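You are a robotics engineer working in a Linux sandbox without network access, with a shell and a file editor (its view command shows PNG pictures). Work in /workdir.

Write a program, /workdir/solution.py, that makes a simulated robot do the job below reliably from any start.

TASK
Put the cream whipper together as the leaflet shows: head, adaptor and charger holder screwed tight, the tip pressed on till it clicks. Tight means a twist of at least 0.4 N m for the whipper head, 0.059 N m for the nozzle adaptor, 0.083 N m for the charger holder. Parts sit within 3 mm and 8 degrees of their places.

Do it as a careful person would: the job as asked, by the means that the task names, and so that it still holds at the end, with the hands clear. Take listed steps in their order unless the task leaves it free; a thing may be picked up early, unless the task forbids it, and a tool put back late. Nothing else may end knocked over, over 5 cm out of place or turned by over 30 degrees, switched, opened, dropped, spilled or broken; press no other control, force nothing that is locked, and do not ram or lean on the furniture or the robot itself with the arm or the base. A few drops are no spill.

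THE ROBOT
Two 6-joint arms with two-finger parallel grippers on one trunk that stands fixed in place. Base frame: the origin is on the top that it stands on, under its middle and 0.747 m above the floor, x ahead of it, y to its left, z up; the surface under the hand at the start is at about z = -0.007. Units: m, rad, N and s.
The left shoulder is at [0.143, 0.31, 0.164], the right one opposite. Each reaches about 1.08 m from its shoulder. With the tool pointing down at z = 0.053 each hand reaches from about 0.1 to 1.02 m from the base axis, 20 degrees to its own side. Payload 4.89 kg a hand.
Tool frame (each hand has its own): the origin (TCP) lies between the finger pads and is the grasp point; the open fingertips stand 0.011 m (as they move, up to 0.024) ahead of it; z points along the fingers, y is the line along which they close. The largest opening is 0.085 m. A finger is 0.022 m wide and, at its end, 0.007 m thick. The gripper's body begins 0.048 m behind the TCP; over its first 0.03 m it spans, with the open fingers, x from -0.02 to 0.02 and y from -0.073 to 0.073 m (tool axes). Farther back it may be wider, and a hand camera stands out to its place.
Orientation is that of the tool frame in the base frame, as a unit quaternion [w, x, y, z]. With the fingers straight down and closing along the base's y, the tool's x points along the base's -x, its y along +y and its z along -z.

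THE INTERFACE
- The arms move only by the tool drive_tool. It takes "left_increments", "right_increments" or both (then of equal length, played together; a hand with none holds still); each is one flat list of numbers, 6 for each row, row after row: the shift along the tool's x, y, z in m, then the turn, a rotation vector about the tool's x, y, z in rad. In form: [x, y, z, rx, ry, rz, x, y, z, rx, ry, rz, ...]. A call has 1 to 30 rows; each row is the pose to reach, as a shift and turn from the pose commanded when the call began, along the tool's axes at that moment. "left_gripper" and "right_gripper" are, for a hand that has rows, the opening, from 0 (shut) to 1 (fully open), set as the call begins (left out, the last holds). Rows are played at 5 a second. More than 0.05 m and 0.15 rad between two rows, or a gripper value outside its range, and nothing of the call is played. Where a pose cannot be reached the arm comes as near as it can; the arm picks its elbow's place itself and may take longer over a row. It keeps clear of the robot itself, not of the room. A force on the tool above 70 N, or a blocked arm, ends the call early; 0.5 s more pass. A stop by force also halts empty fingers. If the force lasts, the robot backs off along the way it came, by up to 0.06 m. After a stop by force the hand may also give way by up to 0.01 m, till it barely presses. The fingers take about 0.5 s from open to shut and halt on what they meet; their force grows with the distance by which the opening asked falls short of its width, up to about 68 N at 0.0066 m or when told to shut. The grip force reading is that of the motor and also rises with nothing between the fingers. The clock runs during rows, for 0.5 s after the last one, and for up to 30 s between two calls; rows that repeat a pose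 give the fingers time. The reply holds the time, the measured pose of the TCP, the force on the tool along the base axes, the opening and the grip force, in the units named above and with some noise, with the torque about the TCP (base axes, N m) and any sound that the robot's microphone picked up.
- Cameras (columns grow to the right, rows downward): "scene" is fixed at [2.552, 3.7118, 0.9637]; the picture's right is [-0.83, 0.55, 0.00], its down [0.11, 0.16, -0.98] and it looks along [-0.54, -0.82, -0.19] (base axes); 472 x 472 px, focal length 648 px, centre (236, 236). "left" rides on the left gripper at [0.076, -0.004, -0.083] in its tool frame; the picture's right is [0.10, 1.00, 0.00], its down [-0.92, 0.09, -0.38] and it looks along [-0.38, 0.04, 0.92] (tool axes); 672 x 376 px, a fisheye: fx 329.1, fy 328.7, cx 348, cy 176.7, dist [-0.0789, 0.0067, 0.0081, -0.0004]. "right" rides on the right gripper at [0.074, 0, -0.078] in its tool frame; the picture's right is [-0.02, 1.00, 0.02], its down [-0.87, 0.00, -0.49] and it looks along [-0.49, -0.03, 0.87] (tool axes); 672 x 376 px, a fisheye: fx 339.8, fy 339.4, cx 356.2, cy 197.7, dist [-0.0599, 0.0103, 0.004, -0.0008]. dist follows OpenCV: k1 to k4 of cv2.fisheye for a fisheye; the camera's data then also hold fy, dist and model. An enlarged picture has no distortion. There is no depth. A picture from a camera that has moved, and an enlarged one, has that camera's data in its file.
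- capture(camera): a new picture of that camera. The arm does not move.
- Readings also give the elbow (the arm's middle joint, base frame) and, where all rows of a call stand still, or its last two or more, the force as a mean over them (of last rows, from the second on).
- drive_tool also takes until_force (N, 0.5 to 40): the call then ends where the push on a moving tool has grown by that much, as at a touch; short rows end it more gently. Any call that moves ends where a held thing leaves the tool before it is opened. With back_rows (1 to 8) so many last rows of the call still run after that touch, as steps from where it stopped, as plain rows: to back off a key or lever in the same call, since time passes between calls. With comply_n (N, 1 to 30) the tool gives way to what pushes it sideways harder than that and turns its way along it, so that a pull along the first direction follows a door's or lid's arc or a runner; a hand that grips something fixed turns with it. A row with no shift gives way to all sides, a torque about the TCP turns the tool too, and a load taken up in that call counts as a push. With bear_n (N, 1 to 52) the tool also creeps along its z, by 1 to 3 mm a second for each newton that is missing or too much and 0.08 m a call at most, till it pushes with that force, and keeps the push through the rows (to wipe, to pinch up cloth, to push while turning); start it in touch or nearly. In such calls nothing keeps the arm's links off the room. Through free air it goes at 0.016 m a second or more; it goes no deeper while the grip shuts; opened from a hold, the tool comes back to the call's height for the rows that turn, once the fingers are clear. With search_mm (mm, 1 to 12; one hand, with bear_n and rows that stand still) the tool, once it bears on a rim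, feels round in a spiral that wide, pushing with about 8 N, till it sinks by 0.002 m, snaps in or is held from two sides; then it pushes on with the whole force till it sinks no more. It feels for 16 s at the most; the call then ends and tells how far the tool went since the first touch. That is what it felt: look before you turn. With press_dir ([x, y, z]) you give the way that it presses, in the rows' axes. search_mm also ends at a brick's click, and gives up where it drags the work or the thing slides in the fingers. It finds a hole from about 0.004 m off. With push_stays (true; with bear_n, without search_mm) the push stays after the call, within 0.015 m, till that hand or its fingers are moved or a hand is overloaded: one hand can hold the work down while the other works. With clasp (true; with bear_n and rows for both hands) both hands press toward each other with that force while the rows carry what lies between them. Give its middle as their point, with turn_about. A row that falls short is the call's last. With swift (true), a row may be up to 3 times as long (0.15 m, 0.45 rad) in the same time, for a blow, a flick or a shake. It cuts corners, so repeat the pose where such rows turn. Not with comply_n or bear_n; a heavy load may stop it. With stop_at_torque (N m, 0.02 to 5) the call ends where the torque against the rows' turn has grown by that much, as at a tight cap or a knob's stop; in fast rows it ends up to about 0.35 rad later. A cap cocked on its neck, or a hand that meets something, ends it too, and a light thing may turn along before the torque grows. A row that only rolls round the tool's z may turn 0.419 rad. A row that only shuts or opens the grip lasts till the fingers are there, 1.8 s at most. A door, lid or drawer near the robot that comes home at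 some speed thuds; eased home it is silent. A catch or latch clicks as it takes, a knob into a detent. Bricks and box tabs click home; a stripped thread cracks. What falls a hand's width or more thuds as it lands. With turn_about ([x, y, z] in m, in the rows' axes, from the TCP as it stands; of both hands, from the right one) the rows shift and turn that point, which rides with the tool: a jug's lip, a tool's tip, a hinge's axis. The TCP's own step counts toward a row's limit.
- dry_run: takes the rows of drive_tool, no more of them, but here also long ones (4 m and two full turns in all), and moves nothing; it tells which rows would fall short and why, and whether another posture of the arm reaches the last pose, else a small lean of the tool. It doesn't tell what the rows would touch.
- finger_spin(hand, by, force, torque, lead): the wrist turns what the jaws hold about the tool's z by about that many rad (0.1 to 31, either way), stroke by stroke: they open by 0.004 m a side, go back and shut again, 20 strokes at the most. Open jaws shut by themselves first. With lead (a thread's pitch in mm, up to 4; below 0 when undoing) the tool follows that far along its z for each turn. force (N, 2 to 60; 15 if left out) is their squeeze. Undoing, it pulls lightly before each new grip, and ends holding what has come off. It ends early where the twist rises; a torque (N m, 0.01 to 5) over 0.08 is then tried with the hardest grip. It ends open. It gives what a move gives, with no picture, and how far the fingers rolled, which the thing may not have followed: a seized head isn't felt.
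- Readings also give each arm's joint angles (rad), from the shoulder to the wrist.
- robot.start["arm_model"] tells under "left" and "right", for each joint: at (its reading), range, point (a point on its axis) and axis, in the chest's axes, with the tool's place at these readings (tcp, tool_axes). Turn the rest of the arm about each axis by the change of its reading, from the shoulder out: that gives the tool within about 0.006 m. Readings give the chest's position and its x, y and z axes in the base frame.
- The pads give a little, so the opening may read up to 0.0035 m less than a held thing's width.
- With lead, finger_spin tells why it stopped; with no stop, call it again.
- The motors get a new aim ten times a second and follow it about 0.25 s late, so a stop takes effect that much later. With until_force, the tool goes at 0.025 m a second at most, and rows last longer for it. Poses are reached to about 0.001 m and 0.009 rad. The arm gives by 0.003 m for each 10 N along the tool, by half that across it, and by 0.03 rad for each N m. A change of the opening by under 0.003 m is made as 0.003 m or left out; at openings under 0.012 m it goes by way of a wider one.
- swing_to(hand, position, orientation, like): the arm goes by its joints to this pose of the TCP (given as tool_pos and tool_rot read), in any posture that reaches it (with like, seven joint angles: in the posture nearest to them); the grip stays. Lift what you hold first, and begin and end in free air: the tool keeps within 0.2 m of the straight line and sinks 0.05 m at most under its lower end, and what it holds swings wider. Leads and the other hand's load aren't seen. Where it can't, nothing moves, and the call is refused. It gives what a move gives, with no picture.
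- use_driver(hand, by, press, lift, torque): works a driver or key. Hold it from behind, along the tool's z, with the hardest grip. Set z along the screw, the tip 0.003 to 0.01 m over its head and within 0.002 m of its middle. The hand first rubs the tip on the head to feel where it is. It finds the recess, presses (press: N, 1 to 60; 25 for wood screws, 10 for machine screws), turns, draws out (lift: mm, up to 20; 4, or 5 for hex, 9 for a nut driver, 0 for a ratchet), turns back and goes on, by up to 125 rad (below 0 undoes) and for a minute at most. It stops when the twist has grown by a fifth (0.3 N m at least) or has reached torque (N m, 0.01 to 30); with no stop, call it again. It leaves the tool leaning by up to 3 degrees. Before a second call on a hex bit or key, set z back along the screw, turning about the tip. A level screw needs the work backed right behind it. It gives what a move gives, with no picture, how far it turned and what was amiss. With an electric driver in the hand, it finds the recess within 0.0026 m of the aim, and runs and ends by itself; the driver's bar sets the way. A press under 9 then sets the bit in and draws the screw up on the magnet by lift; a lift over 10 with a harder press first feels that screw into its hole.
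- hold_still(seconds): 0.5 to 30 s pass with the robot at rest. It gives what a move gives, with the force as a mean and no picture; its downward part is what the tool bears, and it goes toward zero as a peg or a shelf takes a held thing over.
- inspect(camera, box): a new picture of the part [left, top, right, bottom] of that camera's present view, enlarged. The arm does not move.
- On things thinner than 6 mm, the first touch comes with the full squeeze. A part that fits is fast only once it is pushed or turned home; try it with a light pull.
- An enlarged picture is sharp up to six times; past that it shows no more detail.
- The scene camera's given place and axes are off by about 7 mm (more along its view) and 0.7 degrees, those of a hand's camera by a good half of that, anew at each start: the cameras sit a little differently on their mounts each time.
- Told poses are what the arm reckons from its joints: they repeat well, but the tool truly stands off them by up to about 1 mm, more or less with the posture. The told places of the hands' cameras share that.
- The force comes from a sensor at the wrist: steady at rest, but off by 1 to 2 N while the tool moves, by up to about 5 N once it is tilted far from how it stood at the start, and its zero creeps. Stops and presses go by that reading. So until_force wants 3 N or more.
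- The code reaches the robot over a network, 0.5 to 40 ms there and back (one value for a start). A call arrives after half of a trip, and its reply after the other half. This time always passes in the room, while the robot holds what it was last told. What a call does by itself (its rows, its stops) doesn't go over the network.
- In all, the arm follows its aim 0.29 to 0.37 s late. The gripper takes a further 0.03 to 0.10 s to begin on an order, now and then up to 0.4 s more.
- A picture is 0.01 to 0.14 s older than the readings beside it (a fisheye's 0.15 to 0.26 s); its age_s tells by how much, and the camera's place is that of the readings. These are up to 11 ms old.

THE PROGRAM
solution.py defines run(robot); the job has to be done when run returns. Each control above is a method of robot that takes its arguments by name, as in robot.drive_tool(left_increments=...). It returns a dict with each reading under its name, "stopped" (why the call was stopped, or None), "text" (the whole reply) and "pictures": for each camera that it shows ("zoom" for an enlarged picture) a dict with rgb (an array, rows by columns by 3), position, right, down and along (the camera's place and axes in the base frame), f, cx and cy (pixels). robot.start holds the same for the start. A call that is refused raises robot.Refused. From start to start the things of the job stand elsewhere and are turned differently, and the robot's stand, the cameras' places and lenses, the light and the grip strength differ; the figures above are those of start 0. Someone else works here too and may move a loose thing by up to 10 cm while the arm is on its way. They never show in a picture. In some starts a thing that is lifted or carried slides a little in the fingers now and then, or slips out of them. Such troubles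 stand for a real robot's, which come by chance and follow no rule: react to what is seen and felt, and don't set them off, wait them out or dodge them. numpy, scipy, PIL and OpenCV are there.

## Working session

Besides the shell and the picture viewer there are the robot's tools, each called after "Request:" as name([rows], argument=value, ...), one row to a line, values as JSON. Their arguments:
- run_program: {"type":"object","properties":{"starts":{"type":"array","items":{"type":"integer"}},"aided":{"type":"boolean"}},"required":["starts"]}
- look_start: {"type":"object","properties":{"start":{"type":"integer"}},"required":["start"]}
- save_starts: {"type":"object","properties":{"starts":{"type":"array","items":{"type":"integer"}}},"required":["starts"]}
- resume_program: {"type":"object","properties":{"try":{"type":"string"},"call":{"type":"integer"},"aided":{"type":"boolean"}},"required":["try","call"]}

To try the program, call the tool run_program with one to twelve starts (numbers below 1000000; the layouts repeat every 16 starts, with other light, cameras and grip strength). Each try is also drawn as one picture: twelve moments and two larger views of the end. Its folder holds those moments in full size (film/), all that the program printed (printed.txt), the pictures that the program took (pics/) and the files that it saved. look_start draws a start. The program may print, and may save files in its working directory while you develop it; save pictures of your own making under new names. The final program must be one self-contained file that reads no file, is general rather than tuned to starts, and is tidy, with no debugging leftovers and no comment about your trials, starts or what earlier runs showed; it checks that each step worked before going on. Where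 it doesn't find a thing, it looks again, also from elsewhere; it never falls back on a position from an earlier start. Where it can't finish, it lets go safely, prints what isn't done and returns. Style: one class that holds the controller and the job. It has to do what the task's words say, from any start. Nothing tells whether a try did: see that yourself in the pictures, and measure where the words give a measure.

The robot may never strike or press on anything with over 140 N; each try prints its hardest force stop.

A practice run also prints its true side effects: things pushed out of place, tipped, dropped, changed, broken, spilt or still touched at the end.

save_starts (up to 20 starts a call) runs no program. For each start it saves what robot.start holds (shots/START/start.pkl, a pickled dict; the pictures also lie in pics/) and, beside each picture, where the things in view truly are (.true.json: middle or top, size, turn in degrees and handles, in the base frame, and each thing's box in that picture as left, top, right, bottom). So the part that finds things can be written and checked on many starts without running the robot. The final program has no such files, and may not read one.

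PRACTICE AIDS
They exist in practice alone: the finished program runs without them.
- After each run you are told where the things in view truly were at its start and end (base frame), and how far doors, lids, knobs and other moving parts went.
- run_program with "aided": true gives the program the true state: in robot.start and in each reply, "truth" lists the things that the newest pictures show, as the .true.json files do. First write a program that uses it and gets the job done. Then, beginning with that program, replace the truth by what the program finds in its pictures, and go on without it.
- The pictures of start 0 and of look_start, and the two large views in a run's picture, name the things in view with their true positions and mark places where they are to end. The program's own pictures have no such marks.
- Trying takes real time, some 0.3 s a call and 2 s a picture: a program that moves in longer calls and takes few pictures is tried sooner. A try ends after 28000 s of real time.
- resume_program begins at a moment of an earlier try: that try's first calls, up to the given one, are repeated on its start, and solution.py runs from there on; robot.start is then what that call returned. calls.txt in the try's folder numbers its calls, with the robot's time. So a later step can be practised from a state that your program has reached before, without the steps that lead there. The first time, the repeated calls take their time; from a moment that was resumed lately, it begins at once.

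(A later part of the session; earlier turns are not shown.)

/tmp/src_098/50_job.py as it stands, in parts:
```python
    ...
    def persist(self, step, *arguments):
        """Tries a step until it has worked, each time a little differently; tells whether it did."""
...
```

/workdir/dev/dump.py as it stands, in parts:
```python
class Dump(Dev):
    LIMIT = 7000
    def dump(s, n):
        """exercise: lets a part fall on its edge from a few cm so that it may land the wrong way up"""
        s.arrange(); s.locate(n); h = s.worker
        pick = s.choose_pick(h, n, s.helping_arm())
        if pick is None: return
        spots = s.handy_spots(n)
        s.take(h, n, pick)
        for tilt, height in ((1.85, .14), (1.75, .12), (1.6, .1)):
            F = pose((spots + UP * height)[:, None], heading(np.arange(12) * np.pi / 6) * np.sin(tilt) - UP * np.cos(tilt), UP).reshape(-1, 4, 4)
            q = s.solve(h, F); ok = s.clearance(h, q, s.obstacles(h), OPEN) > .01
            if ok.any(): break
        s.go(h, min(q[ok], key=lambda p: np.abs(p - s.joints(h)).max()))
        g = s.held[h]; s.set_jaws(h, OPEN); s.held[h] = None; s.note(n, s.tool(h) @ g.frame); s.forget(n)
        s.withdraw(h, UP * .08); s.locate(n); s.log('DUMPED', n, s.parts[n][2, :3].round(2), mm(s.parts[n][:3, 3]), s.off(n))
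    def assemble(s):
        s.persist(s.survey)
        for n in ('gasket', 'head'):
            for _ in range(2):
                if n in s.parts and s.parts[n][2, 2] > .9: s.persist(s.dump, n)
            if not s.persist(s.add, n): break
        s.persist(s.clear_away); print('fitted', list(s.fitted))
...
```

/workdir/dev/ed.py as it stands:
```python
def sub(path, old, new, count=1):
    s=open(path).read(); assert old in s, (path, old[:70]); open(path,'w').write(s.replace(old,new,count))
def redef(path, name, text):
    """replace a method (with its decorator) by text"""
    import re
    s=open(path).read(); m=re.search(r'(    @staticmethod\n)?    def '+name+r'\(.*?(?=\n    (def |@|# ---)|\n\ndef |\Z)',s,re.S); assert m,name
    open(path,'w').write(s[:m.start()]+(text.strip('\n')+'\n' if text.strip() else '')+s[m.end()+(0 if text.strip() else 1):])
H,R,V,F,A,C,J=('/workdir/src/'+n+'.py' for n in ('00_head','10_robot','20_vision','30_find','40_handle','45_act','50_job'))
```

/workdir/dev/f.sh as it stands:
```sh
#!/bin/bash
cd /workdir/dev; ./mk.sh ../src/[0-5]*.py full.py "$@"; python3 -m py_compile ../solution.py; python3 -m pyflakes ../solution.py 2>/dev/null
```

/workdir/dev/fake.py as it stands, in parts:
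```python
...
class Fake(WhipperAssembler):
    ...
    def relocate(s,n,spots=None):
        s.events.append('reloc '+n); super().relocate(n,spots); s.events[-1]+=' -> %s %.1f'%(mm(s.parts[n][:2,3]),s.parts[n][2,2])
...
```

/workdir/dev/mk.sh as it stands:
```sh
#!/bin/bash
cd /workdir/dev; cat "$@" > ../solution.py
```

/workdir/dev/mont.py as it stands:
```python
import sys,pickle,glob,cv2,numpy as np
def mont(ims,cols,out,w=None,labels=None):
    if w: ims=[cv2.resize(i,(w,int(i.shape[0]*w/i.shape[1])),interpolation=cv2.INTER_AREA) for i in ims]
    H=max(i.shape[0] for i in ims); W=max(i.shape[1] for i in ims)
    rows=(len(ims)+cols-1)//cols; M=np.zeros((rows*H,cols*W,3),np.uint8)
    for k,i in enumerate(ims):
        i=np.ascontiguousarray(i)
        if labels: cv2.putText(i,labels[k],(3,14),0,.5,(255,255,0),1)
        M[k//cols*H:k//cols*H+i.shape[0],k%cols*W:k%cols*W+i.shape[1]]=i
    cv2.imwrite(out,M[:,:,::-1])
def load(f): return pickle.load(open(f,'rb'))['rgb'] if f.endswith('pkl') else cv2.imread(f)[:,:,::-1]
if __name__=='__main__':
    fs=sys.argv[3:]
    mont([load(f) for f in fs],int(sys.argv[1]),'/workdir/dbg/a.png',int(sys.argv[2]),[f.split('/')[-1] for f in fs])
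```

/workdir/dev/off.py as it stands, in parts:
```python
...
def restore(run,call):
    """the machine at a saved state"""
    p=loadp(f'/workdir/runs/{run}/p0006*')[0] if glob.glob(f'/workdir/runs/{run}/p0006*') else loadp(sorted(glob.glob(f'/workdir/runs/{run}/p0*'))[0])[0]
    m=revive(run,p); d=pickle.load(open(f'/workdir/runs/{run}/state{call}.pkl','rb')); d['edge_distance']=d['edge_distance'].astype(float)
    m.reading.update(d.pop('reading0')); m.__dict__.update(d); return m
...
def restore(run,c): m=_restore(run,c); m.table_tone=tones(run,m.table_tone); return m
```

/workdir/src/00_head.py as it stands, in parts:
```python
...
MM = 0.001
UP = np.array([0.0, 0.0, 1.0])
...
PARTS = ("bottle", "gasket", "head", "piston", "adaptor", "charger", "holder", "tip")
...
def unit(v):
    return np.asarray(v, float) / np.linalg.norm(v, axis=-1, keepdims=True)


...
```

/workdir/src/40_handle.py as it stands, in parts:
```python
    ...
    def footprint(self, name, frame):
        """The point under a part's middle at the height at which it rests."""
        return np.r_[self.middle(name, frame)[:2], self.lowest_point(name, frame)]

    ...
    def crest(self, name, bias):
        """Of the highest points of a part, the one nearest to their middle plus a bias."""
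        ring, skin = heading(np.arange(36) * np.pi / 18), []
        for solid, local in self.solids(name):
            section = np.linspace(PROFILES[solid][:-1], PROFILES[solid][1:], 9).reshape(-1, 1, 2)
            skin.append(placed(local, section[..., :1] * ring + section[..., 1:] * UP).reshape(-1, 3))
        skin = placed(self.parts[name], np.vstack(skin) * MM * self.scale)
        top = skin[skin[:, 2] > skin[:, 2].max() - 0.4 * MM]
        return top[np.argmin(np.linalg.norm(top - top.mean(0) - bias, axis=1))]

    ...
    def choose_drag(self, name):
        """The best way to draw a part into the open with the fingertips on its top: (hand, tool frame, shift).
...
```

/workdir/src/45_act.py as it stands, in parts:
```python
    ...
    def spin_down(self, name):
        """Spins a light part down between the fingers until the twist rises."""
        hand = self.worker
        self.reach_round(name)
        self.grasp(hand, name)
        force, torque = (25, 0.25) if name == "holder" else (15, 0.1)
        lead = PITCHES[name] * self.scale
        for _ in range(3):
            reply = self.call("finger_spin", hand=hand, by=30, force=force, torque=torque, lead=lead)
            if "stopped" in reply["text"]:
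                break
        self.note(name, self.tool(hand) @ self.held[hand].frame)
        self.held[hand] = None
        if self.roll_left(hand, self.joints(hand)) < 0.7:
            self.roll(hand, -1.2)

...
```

View /workdir/dbg/a.png

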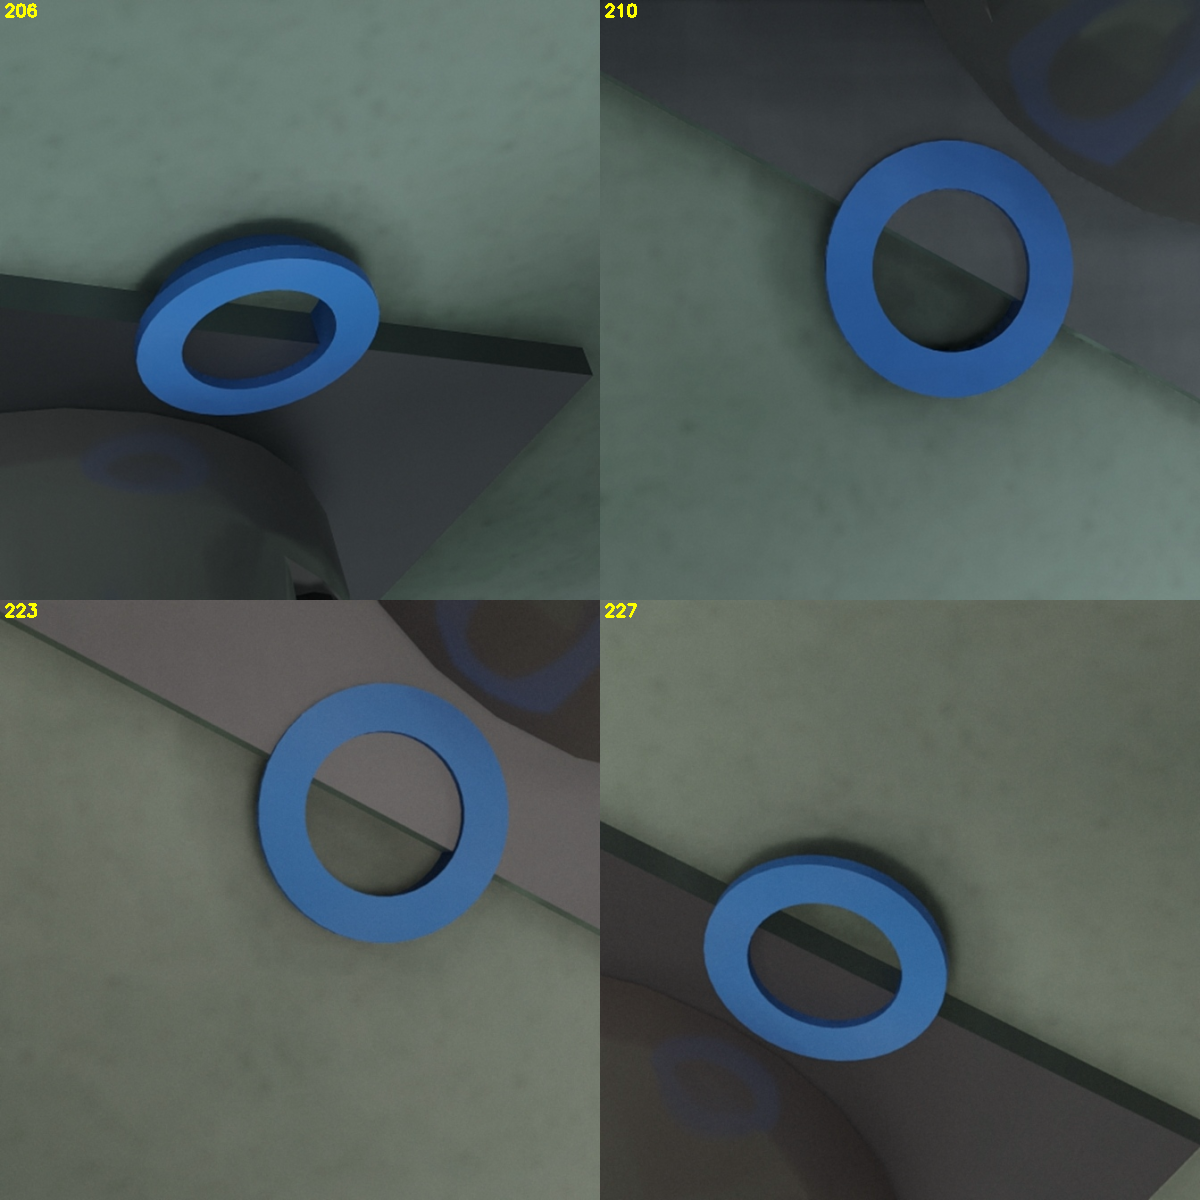

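```bash
cd /workdir/dev; cat > e.py <<'E'
exec(open('ed.py').read())
sub(A,'''        """Of the highest points of a part, the one nearest to their middle plus a bias."""
''','''        """Of the highest points of a part, the one nearest to their middle plus a bias; of a flat ring, its hole."""
        if name == "gasket" and abs(self.parts[name][2, 2]) > 0.9:
            return self.footprint(name, self.parts[name]) + UP * 2 * MM
''')
E
python3 e.py; cat fr.sh; ls ../runs/098_start229/state* ../runs/098_start224/state* ../runs/098_start230/state*; grep -l "def exp" *.py | head -30; sed -n '208,213p' ../runs/098_start224/calls.txt | cut -c1-150; awk -F'[# ]' '$2>=183 && $2<=215' ../runs/098_start233/log.txt | cut -c1-200
```

```text
#!/bin/bash
# fr.sh RUN CALL files : build with the program's state of that run at (or just before) that call; files define exp(s)
cd /workdir/dev; python3 - "$1" "$2" <<'P' > /tmp/state.py
import sys,glob,re,pickle,base64,zlib
from types import SimpleNamespace
run,call=sys.argv[1],int(sys.argv[2])
S=sorted((int(re.findall(r'state(\d+)',f)[0]),f) for f in glob.glob(f'/workdir/runs/{run}/state*.pkl')); S=[x for x in S if x[0]<=call]
d=pickle.load(open(S[-1][1],'rb'))
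P=sorted((int(re.findall(r'/p(\d+)_',f)[0]),f) for f in glob.glob(f'/workdir/runs/{run}/p0*.pkl')); P=[x for x in P if S[-1][0]<x[0]<=call]
if P: d.update(pickle.load(open(P[-1][1],'rb'))['me'])
d['calls']=call
print("STATE=%r"%base64.b64encode(zlib.compress(pickle.dumps(d))).decode())
print('''
def run(robot):
    import base64, zlib
    Dev.SAVE = False; s = Dev(robot); n = s.calls; Dev.SAVE = True; t = s.truth
    s.__dict__.update(pickle.loads(zlib.decompress(base64.b64decode(STATE)))); s.calls += n; s.truth.update(t); s.edge_distance = s.edge_distance.astype(float)
    try: exp(s)
    except SystemExit: pass
''')
P
shift; shift; ./f.sh /tmp/state.py "$@"
../runs/098_start224/state105.pkl
../runs/098_start224/state171.pkl
../runs/098_start224/state210.pkl
../runs/098_start224/state227.pkl
../runs/098_start224/state228.pkl
../runs/098_start224/state229.pkl
../runs/098_start224/state299.pkl
../runs/098_start224/state300.pkl
../runs/098_start224/state304.pkl
../runs/098_start229/state1076.pkl
../runs/098_start229/state111.pkl
../runs/098_start229/state123.pkl
../runs/098_start229/state1236.pkl
../runs/098_start229/state1354.pkl
../runs/098_start229/state1640.pkl
../runs/098_start229/state1643.pkl
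../runs/098_start229/state176.pkl
../runs/098_start229/state186.pkl
../runs/098_start229/state295.pkl
../runs/098_start229/state504.pkl
../runs/098_start229/state727.pkl
../runs/098_start229/state825.pkl
../runs/098_start229/state829.pkl
../runs/098_start230/state113.pkl
../runs/098_start230/state183.pkl
../runs/098_start230/state197.pkl
../runs/098_start230/state300.pkl
../runs/098_start230/state339.pkl
../runs/098_start230/state536.pkl
../runs/098_start230/state549.pkl
../runs/098_start230/state595.pkl
../runs/098_start230/state794.pkl
../runs/098_start230/state801.pkl
d1.py
h10.py
h11.py
h12.py
h13.py
h15.py
h16.py
h5.py
h6.py
h7.py
h8.py
h9.py
k1.py
k2.py
p1.py
p2.py
r226.py
208 401.5 s drive_tool
209 402.4 s drive_tool
210 402.5 s inspect
211 407.3 s drive_tool
212 411.7 s drive_tool
213 413.0 s drive_tool
#183 examine gasket (-15.2 -93.0 -2.9) x18 [0.29, 0.41, 0.14, 0.14, 0.15, 0.46] ERR (0.9 1.0 -1.2) tilt 180/178 scale 1.002
#183 DUMPED gasket [ 0.  0. -1.] (-21.1 -96.0 6.5) ERR (0.9 1.0 -1.2) tilt 180/178
#183 ===== dump gasket True sim 331s real 351s
#183 RELOCATE gasket
#183 DRAG right gasket at (-21.1 -96.0 1.8) axis [ 0.  0. -1.] by (-10.4 -38.6 0.0) z [ 0. -0. -1.] y [-0.87  0.5  -0.  ]
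#186    . R {'right_gripper': 0.0} [] (287.6 -635.0 625.1) F [0.2, -0.5, 0.0] M [0.08, 0.02, 0.01] w 0.0
#190    . R {'until_force': 4} ['stopped in row 7 (right hand): the force on the tool changed by as much as was asked'] (-24.4 -109.2 30.7) F [0.0, -0.7, 0.4] M [0.09, 0.01, 0.0] w 0.0
#191    . R {'until_force': 20} [] (-34.9 -147.0 30.6) F [0.5, 0.5, 5.8] M [-0.01, 0.03, -0.02] w 0.0
#200 examine gasket (-26.8 -117.2 -2.9) x21 [0.29, 0.37, 0.18, 0.18, 0.16, 0.46] ERR (-0.7 0.3 -0.1) tilt 180/180 scale 1.002
#200 RELOCATE gasket
#200 TAKE right gasket lean 60 to axis 120
#206 sight right gasket [0.6] (0.6 0.2 0.0) ERR (-0.1 0.5 -0.1) tilt 180/180
#209    . R {'until_force': 6} [] (-19.3 -133.6 19.1) F [-2.4, 2.8, 0.4] M [-0.34, -0.36, 0.33] w 0.0566
#210    . R {'right_gripper': 0.0} [] (-18.9 -133.7 19.5) F [-2.4, 2.9, 0.4] M [-0.33, -0.25, 0.33] w 0.0203
#213 grip gasket [0.17, 0.2] (0.0 0.0 0.0) 0.0deg ERR (0.9 -0.8 0.2) tilt 180/179
#213 !! SETBACK RuntimeError("the gasket can't be made out in the fingers") measure_grip<take<relocate<bring<add<persist
```

```bash
cd /workdir/dev; cat > radd.py <<'E'
def exp(s):
    s.LIMIT = 1500
    n = next(n for n in PARTS if n not in s.fitted)
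    s.fasten = lambda n: print('set on', n)
    print(s.persist(s.add, n))
E
./fr.sh 098_start224 210 radd.py
```

```text
(no output)
```

Request:
resume_program(try="098_start224", call=210, aided=true)

```text
start 224: the program ran to its end; ended at 683 s after 133 calls; force stops 0; side effects: none; picture: runs/099_start224/film.png
truly, at the start (base frame, m): whipper bottle middle [0.237, 0.254, 0.055], turned 110.0 degrees; head gasket middle [0.381, 0.367, -0.002], turned 44.0 degrees; valve piston middle [0.094, 0.23, 0.004], turned -58.0 degrees; gas charger middle [0.301, 0.168, 0.024], turned -29.0 degrees; whipper head middle [0.528, 0.337, 0.013], turned 60.0 degrees; nozzle adaptor middle [0.35, 0.117, 0.003], turned -27.0 degrees; charger holder middle [0.402, 0.275, 0.006], turned -10.0 degrees; piping tip middle [0.024, 0.121, 0.001], turned -152.0 degrees; leaflet middle [0.508, -0.038, 0.13], turned -145.0 degrees; grey drying board middle [0.143, 0.122, 0.001], turned -111.0 degrees
truly, at the end (base frame, m): whipper bottle middle [0.204, -0.034, 0.055], turned 60.0 degrees; head gasket middle [0.161, 0.404, -0.002], turned -59.0 degrees; valve piston middle [0.094, 0.23, 0.004], turned -58.0 degrees; gas charger middle [0.301, 0.168, 0.024], turned -29.0 degrees; whipper head middle [0.528, 0.337, 0.013], turned 60.0 degrees; nozzle adaptor middle [0.35, 0.117, 0.003], turned -27.0 degrees; charger holder middle [0.402, 0.275, 0.006], turned -10.0 degrees; piping tip middle [0.024, 0.121, 0.001], turned -152.0 degrees; grey drying board middle [0.143, 0.122, 0.001], turned -111.0 degrees; leaflet middle [0.508, -0.038, 0.13], turned -145.0 degrees
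False
```

```bash
cd /workdir; cut -c1-200 runs/099_start224/log.txt | head -50; cd dev; cat > h5x.py <<'E'
exec(open('off.py').read())
m=restore('098_start224',210); name='gasket'
for dx in (0,.004,.008,.012,.016):
  for dz in (.002,.005):
    m.crest=lambda n,b: m.footprint(n,m.parts[n])+UP*dz+unit(b)*dx
    c=m.choose_drag(name); print(dx,dz,c and (c[0],c[1][:3,2].round(2),c[1][:3,1].round(2)))
E
python3 h5x.py
```

```text
#212 RELOCATE gasket
#212 !! SETBACK RuntimeError('no hand gets at the gasket') drag<relocate<bring<add<persist
#213 RELOCATE gasket
#213 !! SETBACK RuntimeError('no hand gets at the gasket') drag<relocate<bring<add<persist
#214 RELOCATE gasket
#214 !! SETBACK RuntimeError('no hand gets at the gasket') drag<relocate<bring<add<persist
#246 examine gasket (169.2 400.1 -6.6) x26 [0.43, 0.18, 0.2, 0.19, 0.2, 0.57] ERR (-0.2 0.3 0.3) tilt 1/0 scale 1.004
#246 SITE True right ('(204.4 -33.8 -6.6)', '(204.4 -33.8 -6.6)', array([ 1.24,  0.4 ,  2.64,  1.47, -2.19, -0.  ])) 4s
#246 RELOCATE gasket
#246 !! SETBACK RuntimeError('no hand gets at the gasket') drag<relocate<bring<add<persist
#247 RELOCATE gasket
#247 !! SETBACK RuntimeError('no hand gets at the gasket') drag<relocate<bring<add<persist
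#248 RELOCATE gasket
#248 !! SETBACK RuntimeError('no hand gets at the gasket') drag<relocate<bring<add<persist
#249 RELOCATE gasket
#249 !! SETBACK RuntimeError('no hand gets at the gasket') drag<relocate<bring<add<persist
#283 examine gasket (171.5 401.4 -6.6) x22 [0.5, 0.25, 0.19, 0.21, 0.2, 0.52] ERR (0.6 0.3 0.1) tilt 0/0 scale 1.004
#283 SITE True right ('(240.0 35.0 -6.6)', '(204.4 -33.8 -6.6)', array([ 1.01,  0.41,  2.58,  1.42, -1.74, -0.  ])) 4s
#283 SITE True right ('(204.4 -33.8 -6.6)', '(204.4 -33.8 -6.6)', array([ 1.24,  0.4 ,  2.64,  1.47, -2.19, -0.  ])) 3s
#283 RELOCATE gasket
#283 !! SETBACK RuntimeError('no hand gets at the gasket') drag<relocate<bring<add<persist
#284 RELOCATE gasket
#284 !! SETBACK RuntimeError('no hand gets at the gasket') drag<relocate<bring<add<persist
#285 RELOCATE gasket
#285 !! SETBACK RuntimeError('no hand gets at the gasket') drag<relocate<bring<add<persist
#286 RELOCATE gasket
#286 !! SETBACK RuntimeError('no hand gets at the gasket') drag<relocate<bring<add<persist
#313 examine gasket (169.0 401.9 -6.6) x28 [0.64, 0.22, 0.22, 0.23, 0.21, 0.68] ERR (-0.2 0.3 0.1) tilt 0/0 scale 1.004
#313 SITE True right ('(240.0 35.0 -6.6)', '(204.4 -33.8 -6.6)', array([ 1.2 ,  0.45,  2.46,  1.34, -2.14, -0.  ])) 4s
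#313 SITE True right ('(204.4 -33.8 -6.6)', '(204.4 -33.8 -6.6)', array([ 1.24,  0.4 ,  2.64,  1.47, -2.19, -0.  ])) 4s
#313 RELOCATE gasket
#313 !! SETBACK RuntimeError('no hand gets at the gasket') drag<relocate<bring<add<persist
#314 RELOCATE gasket
#314 !! SETBACK RuntimeError('no hand gets at the gasket') drag<relocate<bring<add<persist
#315 RELOCATE gasket
#315 !! SETBACK RuntimeError('no hand gets at the gasket') drag<relocate<bring<add<persist
#316 RELOCATE gasket
#316 !! SETBACK RuntimeError('no hand gets at the gasket') drag<relocate<bring<add<persist
#343 examine gasket (173.9 386.1 -6.6) x23 [0.41, 0.2, 0.2, 0.2, 0.22, 0.52] ERR (-0.1 0.7 0.3) tilt 1/0 scale 1.004
#343 SITE True right ('(204.4 -33.8 -6.6)', '(204.4 -33.8 -6.6)', array([ 1.24,  0.4 ,  2.64,  1.47, -2.19, -0.  ])) 4s
#343 RELOCATE gasket
#343 !! SETBACK RuntimeError('no hand gets at the gasket') drag<relocate<bring<add<persist
#343 ===== add gasket False sim 683s real 232s
0 0.002 None
0 0.005 None
0.004 0.002 None
0.004 0.005 None
0.008 0.002 None
0.008 0.005 None
0.012 0.002 None
0.012 0.005 None
0.016 0.002 ('left', array([-0.84,  0.  , -0.54]), array([0., 1., 0.]))
0.016 0.005 ('left', array([-0.84,  0.  , -0.54]), array([0., 1., 0.]))
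```

```bash
cd /workdir/dev; cat > e.py <<'E'
exec(open('ed.py').read())
sub(A,'''        """Of the highest points of a part, the one nearest to their middle plus a bias; of a flat ring, its hole."""
        if name == "gasket" and abs(self.parts[name][2, 2]) > 0.9:
            return self.footprint(name, self.parts[name]) + UP * 2 * MM
''','''        """Of the highest points of a part, the one nearest to their middle plus a bias."""
''')
E
python3 e.py; ./fr.sh 098_start229 339 radd.py
```

```text
(no output)
```

Request:
resume_program(try="098_start229", call=339, aided=true)

```text
start 229: the program ran to its end; ended at 800 s after 100 calls; force stops 0; side effects: whipper bottle is still touched; whipper head is still touched; picture: runs/100_start229/film.png
truly, at the start (base frame, m): whipper bottle middle [0.548, -0.268, 0.059], turned -92.0 degrees; head gasket middle [0.231, -0.352, 0.0], turned 62.0 degrees; valve piston middle [0.274, -0.379, 0.007], turned 133.0 degrees; gas charger middle [0.414, -0.123, 0.027], turned -141.0 degrees; whipper head middle [0.231, -0.148, 0.016], turned 24.0 degrees; nozzle adaptor middle [0.133, -0.033, 0.006], turned 37.0 degrees; charger holder middle [0.335, -0.193, 0.008], turned -178.0 degrees; piping tip middle [0.17, -0.252, 0.004], turned 17.0 degrees; leaflet middle [0.527, 0.043, 0.132], turned -32.0 degrees; grey drying board middle [0.451, -0.396, 0.003], turned -17.0 degrees
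truly, at the end (base frame, m): whipper bottle middle [0.278, -0.035, 0.059], turned -153.0 degrees; head gasket middle [0.279, -0.035, 0.121], turned 86.0 degrees; valve piston middle [0.274, -0.379, 0.007], turned 133.0 degrees; gas charger middle [0.414, -0.123, 0.027], turned -141.0 degrees; whipper head middle [0.278, -0.023, 0.139], turned 0.0 degrees; nozzle adaptor middle [0.133, -0.033, 0.006], turned 37.0 degrees; charger holder middle [0.335, -0.193, 0.008], turned -178.0 degrees; piping tip middle [0.17, -0.252, 0.004], turned 17.0 degrees; leaflet middle [0.527, 0.043, 0.132], turned -32.0 degrees; grey drying board middle [0.451, -0.396, 0.003], turned -17.0 degrees
set on head
True
```

```bash
cd /workdir; cut -c1-190 runs/100_start229/log.txt | grep -v "   \. " | head -60; cd dev; ./fr.sh 098_start230 339 radd.py
```

```text
#365 examine head (413.0 -379.7 -4.7) x0 [0.09, 0.05, 0.08, 0.07, 0.09, 0.12]  
#372 examine head (428.9 -298.4 -4.7) x14 [0.24, 0.24, 0.2, 0.13, 0.14, 0.3] ERR (-3.5 -9.5 9.4) tilt 113/112 
#379 examine head (161.3 -333.3 -4.7) x14 [0.06, 0.06, 0.08, 0.06, 0.04, 0.11] ERR (-3.5 -9.5 9.4) tilt 113/112 
#386 examine head (163.7 -473.8 -4.7) x14 [0.07, 0.06, 0.06, 0.06, 0.06, 0.21] ERR (-3.5 -9.5 9.4) tilt 113/112 
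#386 RELOCATE head
#386 TAKE right head lean -41 to axis 75
#391 sight right head [0.31] (-0.9 0.0 0.0) ERR (-4.3 -9.4 9.4) tilt 113/112
#398 grip head [0.49, 0.49] (-0.1 -0.1 1.2) 2.4deg ERR (-4.1 -10.2 8.5) tilt 111/111
#402 grip head [0.55, 0.55] (-0.1 -0.1 0.1) 0.1deg ERR (-11.8 -5.4 -3.3) tilt 20/20
#414 examine head (485.8 -175.8 -4.7) x23 [0.34, 0.17, 0.15, 0.17, 0.14, 0.37] ERR (0.5 0.2 -0.7) yaw 1 tilt 0 
#421 measure bottle [0.47] (0.9 -0.3 0.0) ERR (0.7 -0.2 -0.1) tilt 0/0
#421 TAKE right head lean 0 to axis 0
#426 sight right head [0.52] (0.0 -0.3 0.0) ERR (0.5 -0.0 -0.7) yaw 0 tilt 0
#433 grip head [0.46, 0.46] (0.0 -0.1 -0.0) 0.1deg ERR (0.2 -0.0 -0.4) yaw 0 tilt 0
#436 grip head [0.48, 0.48] (0.1 0.1 0.0) 0.3deg ERR (-0.2 -0.7 -0.5) yaw -0 tilt 0
#439 foot head (-0.6 0.2 -0.7)
#439 foot head (-0.6 0.2 -0.7)
#439 ===== add head True sim 800s real 365s
```

Request:
resume_program(try="098_start230", call=339, aided=true)

```text
start 230: the program ran to its end; ended at 739 s after 78 calls; force stops 0; side effects: whipper bottle is still touched; whipper head is still touched; picture: runs/101_start230/film.png
truly, at the start (base frame, m): whipper bottle middle [0.199, -0.382, 0.06], turned 19.0 degrees; head gasket middle [0.369, -0.323, 0.0], turned 32.0 degrees; valve piston middle [0.216, -0.235, 0.007], turned -161.0 degrees; gas charger middle [0.309, -0.434, 0.028], turned 39.0 degrees; whipper head middle [0.267, -0.066, 0.016], turned -20.0 degrees; nozzle adaptor middle [0.342, -0.248, 0.006], turned -34.0 degrees; charger holder middle [0.404, -0.231, 0.009], turned 143.0 degrees; piping tip middle [0.239, -0.322, 0.004], turned 95.0 degrees; leaflet middle [0.637, -0.155, 0.119], turned -65.0 degrees
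truly, at the end (base frame, m): whipper bottle middle [0.206, 0.036, 0.06], turned 59.0 degrees; head gasket middle [0.207, 0.037, 0.123], turned -105.0 degrees; valve piston middle [0.216, -0.235, 0.007], turned -161.0 degrees; gas charger middle [0.309, -0.434, 0.028], turned 39.0 degrees; whipper head middle [0.208, 0.024, 0.14], turned -170.0 degrees; nozzle adaptor middle [0.342, -0.248, 0.006], turned -34.0 degrees; charger holder middle [0.404, -0.231, 0.009], turned 143.0 degrees; piping tip middle [0.239, -0.322, 0.004], turned 95.0 degrees
set on head
True
```

```bash
cd /workdir; cut -c1-190 runs/101_start230/log.txt | grep -v "   \. " | head -60
```

```text
#341 RELOCATE head
#341 TAKE right head lean 3 to axis 180
#346 sight right head [0.41] (0.2 -0.6 0.0) ERR (5.0 -12.0 5.9) tilt 177/177
#353 grip head [0.52, 0.52] (-0.2 0.0 0.7) 1.4deg ERR (6.4 -12.6 5.6) tilt 177/177
#356 grip head [0.45, 0.45] (-0.2 0.1 0.2) 0.2deg ERR (6.4 -10.1 8.7) tilt 164/164
#367 examine head (379.5 -0.2 -5.2) x30 [0.34, 0.3, 0.26, 0.24, 0.23, 0.46] ERR (4.6 -9.6 9.6) tilt 167/164 
#367 RELOCATE head
#367 TAKE right head lean -47 to axis 120
#371 sight right head [0.32] (0.2 0.2 0.0) ERR (4.7 -9.4 9.6) tilt 167/164
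#378 grip head [0.45, 0.45] (-0.6 0.0 0.9) 3.6deg ERR (4.4 -9.0 9.6) tilt 163/164
#382 grip head [0.34, 0.25] (-0.1 -0.1 0.1) 0.1deg ERR (3.1 13.5 2.1) tilt 40/40
#393 examine head (344.8 0.3 -5.2) x25 [0.38, 0.19, 0.38, 0.16, 0.14, 0.45] ERR (0.7 0.0 -0.2) yaw 0 tilt 0 
#400 measure bottle [0.53] (0.8 0.4 0.0) ERR (1.0 -0.1 -1.0) tilt 0/0
#400 TAKE right head lean 0 to axis 0
#404 sight right head [0.51] (-0.2 -0.3 0.0) ERR (0.5 -0.2 -0.2) yaw 0 tilt 0
#411 grip head [0.59, 0.59] (0.5 0.0 -0.3) 0.3deg ERR (0.6 -0.2 -0.2) yaw -0 tilt 0
#414 grip head [0.57, 0.57] (0.1 0.1 -0.0) 0.1deg ERR (0.6 -0.5 -0.3) yaw -0 tilt 0
#417 foot head (-0.3 0.1 -1.0)
#417 foot head (-0.3 0.1 -1.0)
#417 ===== add head True sim 739s real 239s
```

```bash
cd /workdir; grep -h "^#19[67]\|^#549" runs/098_start230/log.txt | cut -c1-220; cd dev; python3 - <<'E'
s=open('dump.py').read()
s=s.replace("LIMIT = 7000","LIMIT = 2400").replace("if n in s.parts and s.parts[n][2, 2] > .9: s.persist","if n == 'head' and n in s.parts and s.parts[n][2, 2] > .9: s.persist").replace("if pick is None: return","if pick is None: return s.relocate(n)").replace("range(2):","range(3):")
open('dump2.py','w').write(s)
E
./f.sh dump2.py
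```

```text
#196 grip gasket [0.25, 0.28] (1.1 -1.1 -0.0) 1.1deg ERR (1.9 0.0 -0.3) tilt 179/179
#197    . R {} ['heard: thud', 'stopped in row 13 (right hand): the held thing left the tool'] (343.6 -5.0 107.2) F [-0.4, 0.2, 0.0] M [0.0, -0.06, 0.0] w 0.0
#197 !! SETBACK RuntimeError('the right arm did not get through') follow<travel<go<put_down<relocate<bring<add<persist
#549    . R {} ['stopped in row 18 (right hand): the held thing left the tool'] (279.9 -110.7 149.3) F [-2.3, -0.2, -0.2] M [0.04, -0.09, -0.11] w 0.001
#549 !! SETBACK RuntimeError('the right arm did not get through') follow<travel<go<put_down<relocate<bring<add<persist
```

Request:
run_program(starts=[224,225,226,227,228,233,234,188], aided=true)

```text
start 224: the program ran to its end; ended at 823 s after 409 calls; force stops 1, the hardest at 94 N; side effects: none; picture: runs/102_start224/film.png
truly, at the start (base frame, m): whipper bottle middle [0.237, 0.254, 0.055], turned 110.0 degrees; head gasket middle [0.381, 0.367, -0.002], turned 44.0 degrees; valve piston middle [0.094, 0.23, 0.004], turned -58.0 degrees; gas charger middle [0.301, 0.168, 0.024], turned -29.0 degrees; whipper head middle [0.528, 0.337, 0.013], turned 60.0 degrees; nozzle adaptor middle [0.35, 0.117, 0.003], turned -27.0 degrees; charger holder middle [0.402, 0.275, 0.006], turned -10.0 degrees; piping tip middle [0.024, 0.121, 0.001], turned -152.0 degrees; leaflet middle [0.508, -0.038, 0.13], turned -145.0 degrees; grey drying board middle [0.143, 0.122, 0.001], turned -111.0 degrees
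truly, at the end (base frame, m): whipper bottle middle [0.207, 0.07, 0.055], turned 102.0 degrees; head gasket middle [0.448, 0.119, -0.002], turned 118.0 degrees; gas charger middle [0.301, 0.168, 0.024], turned -29.0 degrees; whipper head middle [0.528, 0.337, 0.013], turned 60.0 degrees; nozzle adaptor middle [0.35, 0.117, 0.003], turned -27.0 degrees; charger holder middle [0.402, 0.275, 0.006], turned -10.0 degrees; piping tip middle [0.024, 0.121, 0.001], turned -152.0 degrees
fitted ['bottle']

start 225: the program ran to its end; ended at 747 s after 395 calls; force stops 0; side effects: none; picture: runs/102_start225/film.png
truly, at the start (base frame, m): whipper bottle middle [0.195, 0.161, 0.063], turned 116.0 degrees; head gasket middle [0.233, 0.067, 0.002], turned -128.0 degrees; valve piston middle [0.311, 0.137, 0.009], turned -35.0 degrees; gas charger middle [0.202, 0.001, 0.03], turned 1.0 degrees; whipper head middle [0.356, 0.236, 0.019], turned 43.0 degrees; nozzle adaptor middle [0.471, 0.062, 0.008], turned 171.0 degrees; charger holder middle [0.459, 0.143, 0.011], turned -126.0 degrees; piping tip middle [0.246, -0.069, 0.006], turned 174.0 degrees; leaflet middle [0.646, 0.035, 0.126], turned -94.0 degrees; grey drying board middle [0.357, -0.152, 0.005], turned -72.0 degrees
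truly, at the end (base frame, m): whipper bottle middle [0.45, -0.108, 0.063], turned 144.0 degrees; head gasket middle [0.397, -0.067, 0.002], turned -115.0 degrees; valve piston middle [0.311, 0.137, 0.009], turned -35.0 degrees; gas charger middle [0.202, 0.001, 0.03], turned 1.0 degrees; whipper head middle [0.438, -0.104, 0.137], turned 72.0 degrees; nozzle adaptor middle [0.471, 0.062, 0.008], turned 171.0 degrees; charger holder middle [0.459, 0.143, 0.011], turned -126.0 degrees; piping tip middle [0.246, -0.069, 0.006], turned 174.0 degrees
fitted ['bottle', 'gasket', 'head']

start 226: the program ran to its end; ended at 816 s after 400 calls; force stops 0; side effects: none; picture: runs/102_start226/film.png
truly, at the start (base frame, m): whipper bottle middle [0.174, -0.05, 0.055], turned 169.0 degrees; head gasket middle [0.218, 0.086, -0.001], turned 171.0 degrees; valve piston middle [0.472, 0.073, 0.005], turned -18.0 degrees; gas charger middle [0.291, 0.095, 0.024], turned -32.0 degrees; whipper head middle [0.392, 0.113, 0.014], turned -67.0 degrees; charger holder middle [0.251, 0.317, 0.006], turned 2.0 degrees; piping tip middle [0.243, -0.054, 0.002], turned 50.0 degrees; leaflet middle [0.616, 0.045, 0.135], turned -85.0 degrees; grey drying board middle [0.341, -0.067, 0.001], turned -56.0 degrees
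truly, at the end (base frame, m): whipper bottle middle [0.378, -0.208, 0.055], turned 136.0 degrees; valve piston middle [0.472, 0.073, 0.005], turned -18.0 degrees; gas charger middle [0.291, 0.095, 0.024], turned -32.0 degrees; whipper head middle [0.39, -0.206, 0.124], turned -79.0 degrees; nozzle adaptor middle [0.106, 0.025, 0.003], turned -166.0 degrees; charger holder middle [0.251, 0.317, 0.006], turned 2.0 degrees; piping tip middle [0.243, -0.054, 0.002], turned 50.0 degrees
fitted ['bottle', 'gasket', 'head']

start 227: the program ran to its end; ended at 997 s after 494 calls; force stops 0; side effects: none; picture: runs/102_start227/film.png
truly, at the start (base frame, m): whipper bottle middle [0.232, -0.325, 0.061], turned -85.0 degrees; head gasket middle [0.225, 0.058, 0.004], turned 64.0 degrees; valve piston middle [0.59, -0.388, 0.01], turned 132.0 degrees; gas charger middle [0.372, -0.143, 0.03], turned -156.0 degrees; whipper head middle [0.141, -0.187, 0.019], turned -71.0 degrees; nozzle adaptor middle [0.327, -0.203, 0.009], turned -111.0 degrees; charger holder middle [0.236, -0.103, 0.012], turned -125.0 degrees; piping tip middle [0.315, -0.3, 0.007], turned -33.0 degrees; leaflet middle [0.584, -0.06, 0.136], turned -51.0 degrees; grey drying board middle [0.492, -0.38, 0.027], turned -53.0 degrees
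truly, at the end (base frame, m): whipper bottle middle [0.345, 0.139, 0.061], turned -18.0 degrees; head gasket middle [0.346, 0.139, 0.12], turned 28.0 degrees; valve piston middle [0.59, -0.388, 0.01], turned 132.0 degrees; gas charger middle [0.372, -0.143, 0.03], turned -156.0 degrees; whipper head middle [0.445, -0.277, 0.018], turned -117.0 degrees; nozzle adaptor middle [0.327, -0.203, 0.009], turned -111.0 degrees; charger holder middle [0.236, -0.103, 0.012], turned -125.0 degrees; piping tip middle [0.315, -0.3, 0.007], turned -33.0 degrees
fitted ['bottle', 'gasket']

start 228: the program ran to its end; ended at 1421 s after 722 calls; force stops 0; side effects: none; picture: runs/102_start228/film.png
truly, at the start (base frame, m): whipper bottle middle [0.486, 0.048, 0.059], turned -116.0 degrees; head gasket middle [0.139, -0.089, 0.003], turned 52.0 degrees; valve piston middle [0.223, -0.036, 0.009], turned -76.0 degrees; gas charger middle [0.336, 0.076, 0.029], turned 50.0 degrees; whipper head middle [0.286, 0.154, 0.018], turned -163.0 degrees; nozzle adaptor middle [0.14, -0.265, 0.008], turned -116.0 degrees; charger holder middle [0.429, 0.273, 0.01], turned 47.0 degrees; piping tip middle [0.364, 0.136, 0.006], turned 10.0 degrees; leaflet middle [0.668, 0.091, 0.128], turned -86.0 degrees; grey drying board middle [0.286, -0.143, 0.006], turned -37.0 degrees
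truly, at the end (base frame, m): whipper bottle middle [0.203, 0.036, 0.059], turned -117.0 degrees; head gasket middle [0.204, 0.036, 0.119], turned 100.0 degrees; valve piston middle [0.223, -0.036, 0.009], turned -76.0 degrees; gas charger middle [0.336, 0.076, 0.029], turned 50.0 degrees; whipper head middle [0.197, 0.046, 0.128], turned 34.0 degrees; nozzle adaptor middle [0.14, -0.265, 0.008], turned -116.0 degrees; charger holder middle [0.429, 0.273, 0.01], turned 47.0 degrees; piping tip middle [0.364, 0.136, 0.006], turned 10.0 degrees
fitted ['bottle', 'gasket', 'head']

start 233: the program ran to its end; ended at 800 s after 438 calls; force stops 0; side effects: none; picture: runs/102_start233/film.png
truly, at the start (base frame, m): whipper bottle middle [0.316, -0.28, 0.059], turned -36.0 degrees; head gasket middle [0.128, -0.074, 0.002], turned -95.0 degrees; valve piston middle [0.283, -0.209, 0.008], turned 10.0 degrees; gas charger middle [0.573, -0.316, 0.028], turned 153.0 degrees; whipper head middle [0.228, -0.192, 0.017], turned -52.0 degrees; nozzle adaptor middle [0.337, -0.514, 0.007], turned -84.0 degrees; charger holder middle [0.364, -0.104, 0.01], turned 106.0 degrees; piping tip middle [0.269, -0.133, 0.005], turned 95.0 degrees; leaflet middle [0.499, -0.03, 0.131], turned -46.0 degrees; grey drying board middle [0.412, -0.471, 0.005], turned -45.0 degrees
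truly, at the end (base frame, m): whipper bottle middle [0.207, 0.036, 0.059], turned -81.0 degrees; head gasket middle [0.207, 0.036, 0.118], turned 115.0 degrees; valve piston middle [0.283, -0.209, 0.008], turned 10.0 degrees; gas charger middle [0.573, -0.316, 0.028], turned 153.0 degrees; whipper head middle [0.2, 0.045, 0.127], turned 36.0 degrees; nozzle adaptor middle [0.337, -0.514, 0.007], turned -84.0 degrees; charger holder middle [0.364, -0.104, 0.01], turned 106.0 degrees; piping tip middle [0.269, -0.133, 0.005], turned 95.0 degrees
fitted ['bottle', 'gasket', 'head']

start 234: the program ran to its end; ended at 1609 s after 763 calls; force stops 0; side effects: none; picture: runs/102_start234/film.png
truly, at the start (base frame, m): whipper bottle middle [0.318, -0.26, 0.059], turned -171.0 degrees; head gasket middle [0.12, -0.099, 0.001], turned -61.0 degrees; valve piston middle [0.31, -0.411, 0.007], turned 106.0 degrees; gas charger middle [0.405, -0.499, 0.027], turned -178.0 degrees; whipper head middle [0.161, -0.247, 0.016], turned 75.0 degrees; nozzle adaptor middle [0.045, -0.147, 0.006], turned 97.0 degrees; charger holder middle [0.312, -0.11, 0.009], turned -76.0 degrees; piping tip middle [0.354, -0.496, 0.004], turned 161.0 degrees; leaflet middle [0.55, -0.105, 0.124], turned -62.0 degrees
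truly, at the end (base frame, m): whipper bottle middle [0.239, 0.032, 0.059], turned 78.0 degrees; head gasket middle [0.24, 0.033, 0.12], turned -46.0 degrees; valve piston middle [0.31, -0.411, 0.007], turned 106.0 degrees; gas charger middle [0.405, -0.499, 0.027], turned -178.0 degrees; whipper head middle [0.246, 0.022, 0.13], turned -149.0 degrees; nozzle adaptor middle [0.045, -0.147, 0.006], turned 97.0 degrees; charger holder middle [0.312, -0.11, 0.009], turned -76.0 degrees; piping tip middle [0.354, -0.496, 0.004], turned 161.0 degrees
fitted ['bottle', 'gasket', 'head']

start 188: the program ran to its end; ended at 895 s after 450 calls; force stops 1, the hardest at 70 N; side effects: none; picture: runs/102_start188/film.png
truly, at the start (base frame, m): whipper bottle middle [0.195, -0.038, 0.054], turned 43.0 degrees; head gasket middle [0.066, -0.265, -0.004], turned -152.0 degrees; valve piston middle [0.294, -0.141, 0.003], turned -95.0 degrees; gas charger middle [0.139, -0.308, 0.0], turned -41.0 degrees; whipper head middle [0.231, -0.122, 0.012], turned 124.0 degrees; nozzle adaptor middle [0.372, -0.181, 0.001], turned -72.0 degrees; charger holder middle [0.195, -0.212, 0.004], turned -73.0 degrees; piping tip middle [0.334, -0.202, 0.0], turned 141.0 degrees; leaflet middle [0.473, 0.029, 0.117], turned -32.0 degrees; grey drying board middle [0.407, -0.31, -0.001], turned -57.0 degrees
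truly, at the end (base frame, m): whipper bottle middle [0.134, -0.104, 0.054], turned 37.0 degrees; head gasket middle [0.135, -0.103, 0.115], turned 0.0 degrees; valve piston middle [0.294, -0.141, 0.003], turned -95.0 degrees; gas charger middle [0.139, -0.308, 0.0], turned -41.0 degrees; whipper head middle [0.146, -0.1, 0.124], turned -73.0 degrees; nozzle adaptor middle [0.372, -0.181, 0.001], turned -72.0 degrees; charger holder middle [0.195, -0.212, 0.004], turned -73.0 degrees; piping tip middle [0.334, -0.202, 0.0], turned 141.0 degrees
fitted ['bottle', 'gasket', 'head']
```

```bash
cd /workdir; awk -F'[# ]' '$2>=105 && $2<=290' runs/102_start225/log.txt | cut -c1-210 | head -70
```

```text
#106 examine head (364.9 227.7 -2.4) x32 [0.32, 0.32, 0.12, 0.14, 0.15, 0.46] ERR (0.7 -0.4 0.6) yaw -0 tilt 0 
#106 ===== survey True sim 176s real 181s
#106 SITE True right ('(450.0 -105.0 -2.4)', '(195.1 161.0 -2.4)', array([-0.13,  0.64,  1.96,  1.03,  0.45,  0.  ])) 15s
#106 RELOCATE bottle
#106 TAKE left bottle lean 0 to axis 0
#110 sight left bottle [0.46] (-0.6 0.4 0.0) ERR (-0.5 0.3 0.5) tilt 0/0
#114    . L {'until_force': 6} [] (194.5 160.9 99.4) F [-0.1, 0.2, 0.4] M [-0.02, -0.04, 0.0] w 0.0733
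#115    . L {'left_gripper': 0.0} [] (194.3 161.1 99.5) F [-0.6, 0.2, 0.2] M [-0.08, -0.08, 0.0] w 0.0605
#118 grip bottle [0.61, 0.61] (-1.0 -0.2 0.7) 0.2deg ERR (0.4 -0.8 -0.0) tilt 0/0
#121 grip bottle [0.6, 0.6] (-0.0 -0.1 -0.0) 0.0deg ERR (0.1 -1.2 0.2) tilt 0/0
#123    . L {'until_force': 4} ['stopped in row 8 (left hand): the force on the tool changed by as much as was asked'] (449.3 -104.6 99.6) F [-0.3, 0.4, -3.2] M [0.02, -0.06, 0.04] w 0.0605
#132 examine bottle (450.1 -104.6 -2.4) x32 [0.43, 0.04, 0.12, 0.15, 0.1, 0.57] ERR (0.3 -0.8 0.5) tilt 0/0 
#139 sight right bottle [0.65] (-0.4 3.1 0.0) ERR (-0.0 2.3 0.5) tilt 0/0
#142    . R {'right_gripper': 0.0} [] (453.1 -115.9 69.3) F [-4.5, -3.6, -0.2] M [0.01, -0.03, -0.82] w 0.0588
#150 measure bottle [0.51] (0.1 -2.5 0.0) ERR (0.1 -1.2 0.5) tilt 0/0
#150 TAKE left gasket lean -0 to axis 0
#155 sight left gasket [0.66] (0.0 -0.0 0.0) ERR (0.9 -0.8 0.7) tilt 0/0
#158    . L {'until_force': 6} [] (234.2 65.9 23.9) F [-0.9, 0.5, -0.2] M [-0.06, -0.12, 0.01] w 0.0601
#159    . L {'left_gripper': 0.0} [] (233.5 66.1 25.3) F [-2.3, 2.4, 4.4] M [-0.11, -0.14, 0.01] w 0.0212
#162 grip gasket [0.53, 0.55] (2.0 0.0 -0.9) 1.0deg ERR (-0.4 0.5 1.3) tilt 1/0
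#165 grip gasket [0.58, 0.58] (1.0 -0.1 -1.1) 0.9deg ERR (-1.6 0.6 2.7) tilt 1/1
#171    . L {'until_force': 4} ['stopped in row 5 (left hand): the force on the tool changed by as much as was asked'] (450.9 -104.6 154.7) F [-1.3, 1.3, 1.8] M [-0.08, -0.13, 0.0] w 0.0212
#171 foot gasket (-0.1 0.5 1.7)
#171 foot gasket (-0.1 0.5 1.7)
#177    . L {'until_force': 4} ['stopped in row 9 (left hand): the force on the tool changed by as much as was asked'] (449.1 -104.0 152.6) F [-0.3, 0.5, 1.0] M [-0.08, -0.1, 0.02] w 0.0319
#178    . L {'bear_n': 32} [] (448.7 -105.5 152.0) F [-5.5, 1.4, 31.1] M [0.01, 0.22, 0.12] w 0.0315
#179    . L {'bear_n': 50} ['stopped in row 8 (left hand): the held thing left the tool'] (452.3 -104.1 145.5) F [2.6, 6.6, 7.6] M [0.04, -0.01, 0.03] w 0.0389
#181 HOME gasket (-9.5) ERR (-4.0 0.7 -24.1) tilt 0/92
#181 ===== add gasket True sim 310s real 344s
#181 TAKE left head lean 0 to axis 0
#185 sight left head [0.44] (-0.3 0.4 0.0) ERR (0.4 -0.0 0.6) yaw -0 tilt 0
#189    . L {'until_force': 6} [] (365.2 226.6 23.6) F [0.3, 0.6, 0.0] M [-0.09, 0.05, 0.01] w 0.0712
#190    . L {'left_gripper': 0.0} [] (365.1 226.6 23.8) F [-0.8, 0.8, 0.7] M [-0.09, -0.04, 0.01] w 0.0584
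#193 grip head [0.57, 0.57] (-0.8 0.2 0.6) 0.5deg ERR (0.6 -0.5 -0.0) yaw -0 tilt 0
#196    . L {} ['heard: thud'] (134.6 105.3 137.7) F [-2.3, 1.0, -2.1] M [-0.03, 0.35, 0.06] w 0.0853
#221 examine head (179.5 130.3 -2.4) x30 [0.19, 0.26, 0.19, 0.19, 0.19, 0.44] ERR (-11.1 -5.7 7.4) tilt 177/177 
#221 DUMPED head [-0.06  0.01 -1.  ] (176.4 128.9 39.7) ERR (-11.1 -5.7 7.4) tilt 177/177
#221 ===== dump head True sim 374s real 451s
#221 RELOCATE head
#221 TAKE left head lean -3 to axis 180
#226 sight left head [0.37] (-0.1 0.6 0.0) ERR (-11.2 -5.2 7.4) tilt 177/177
#229    . L {'until_force': 6} [] (176.9 129.0 38.8) F [-0.9, 1.1, -0.3] M [-0.17, -0.12, -0.01] w 0.0712
#230    . L {'left_gripper': 0.0} [] (176.9 129.1 38.8) F [-0.2, 0.5, -0.4] M [-0.09, -0.06, -0.01] w 0.0584
#233 grip head [0.49, 0.49] (-1.2 0.1 1.9) 1.5deg ERR (-9.3 -5.5 6.1) tilt 177/177
#236 grip head [0.46, 0.46] (-0.0 -0.0 0.0) 0.1deg ERR (-9.3 -0.5 8.9) tilt 164/164
#238    . L {'until_force': 4} ['stopped in row 8 (left hand): the force on the tool changed by as much as was asked'] (348.9 34.5 39.4) F [-1.1, 1.2, -0.3] M [-0.16, -0.15, 0.01] w 0.0584
#247 examine head (345.6 34.6 -2.4) x30 [0.23, 0.18, 0.2, 0.18, 0.18, 0.46] ERR (-12.3 -0.4 7.5) tilt 177/177 
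#247 RELOCATE head
#247 TAKE left head lean -47 to axis 135
#252 sight left head [0.31] (-0.1 -0.0 0.0) ERR (-12.3 -0.4 7.5) tilt 177/177
#255    . L {'until_force': 6} [] (329.7 37.4 36.9) F [-0.8, -0.8, 1.1] M [0.11, 0.02, 0.12] w 0.0712
#256    . L {'left_gripper': 0.0} [] (329.7 37.5 37.2) F [-1.1, -1.2, 1.8] M [0.14, 0.0, 0.17] w 0.058
#259 grip head [0.49, 0.49] (-0.1 -0.3 0.9) 3.3deg ERR (-12.1 -0.6 7.5) tilt 177/177
#263 grip head [0.4, 0.39] (-0.4 0.1 0.3) 0.8deg ERR (12.2 1.3 6.2) tilt 55/56
#265    . L {'until_force': 4} ['stopped in row 7 (left hand): the force on the tool changed by as much as was asked'] (394.4 285.5 45.1) F [-2.8, 1.9, -2.4] M [-0.16, 0.36, 0.24] w 0.058
#274 examine head (380.4 280.3 -2.4) x0 [0.05, 0.06, 0.07, 0.04, 0.14, 0.17]  
```

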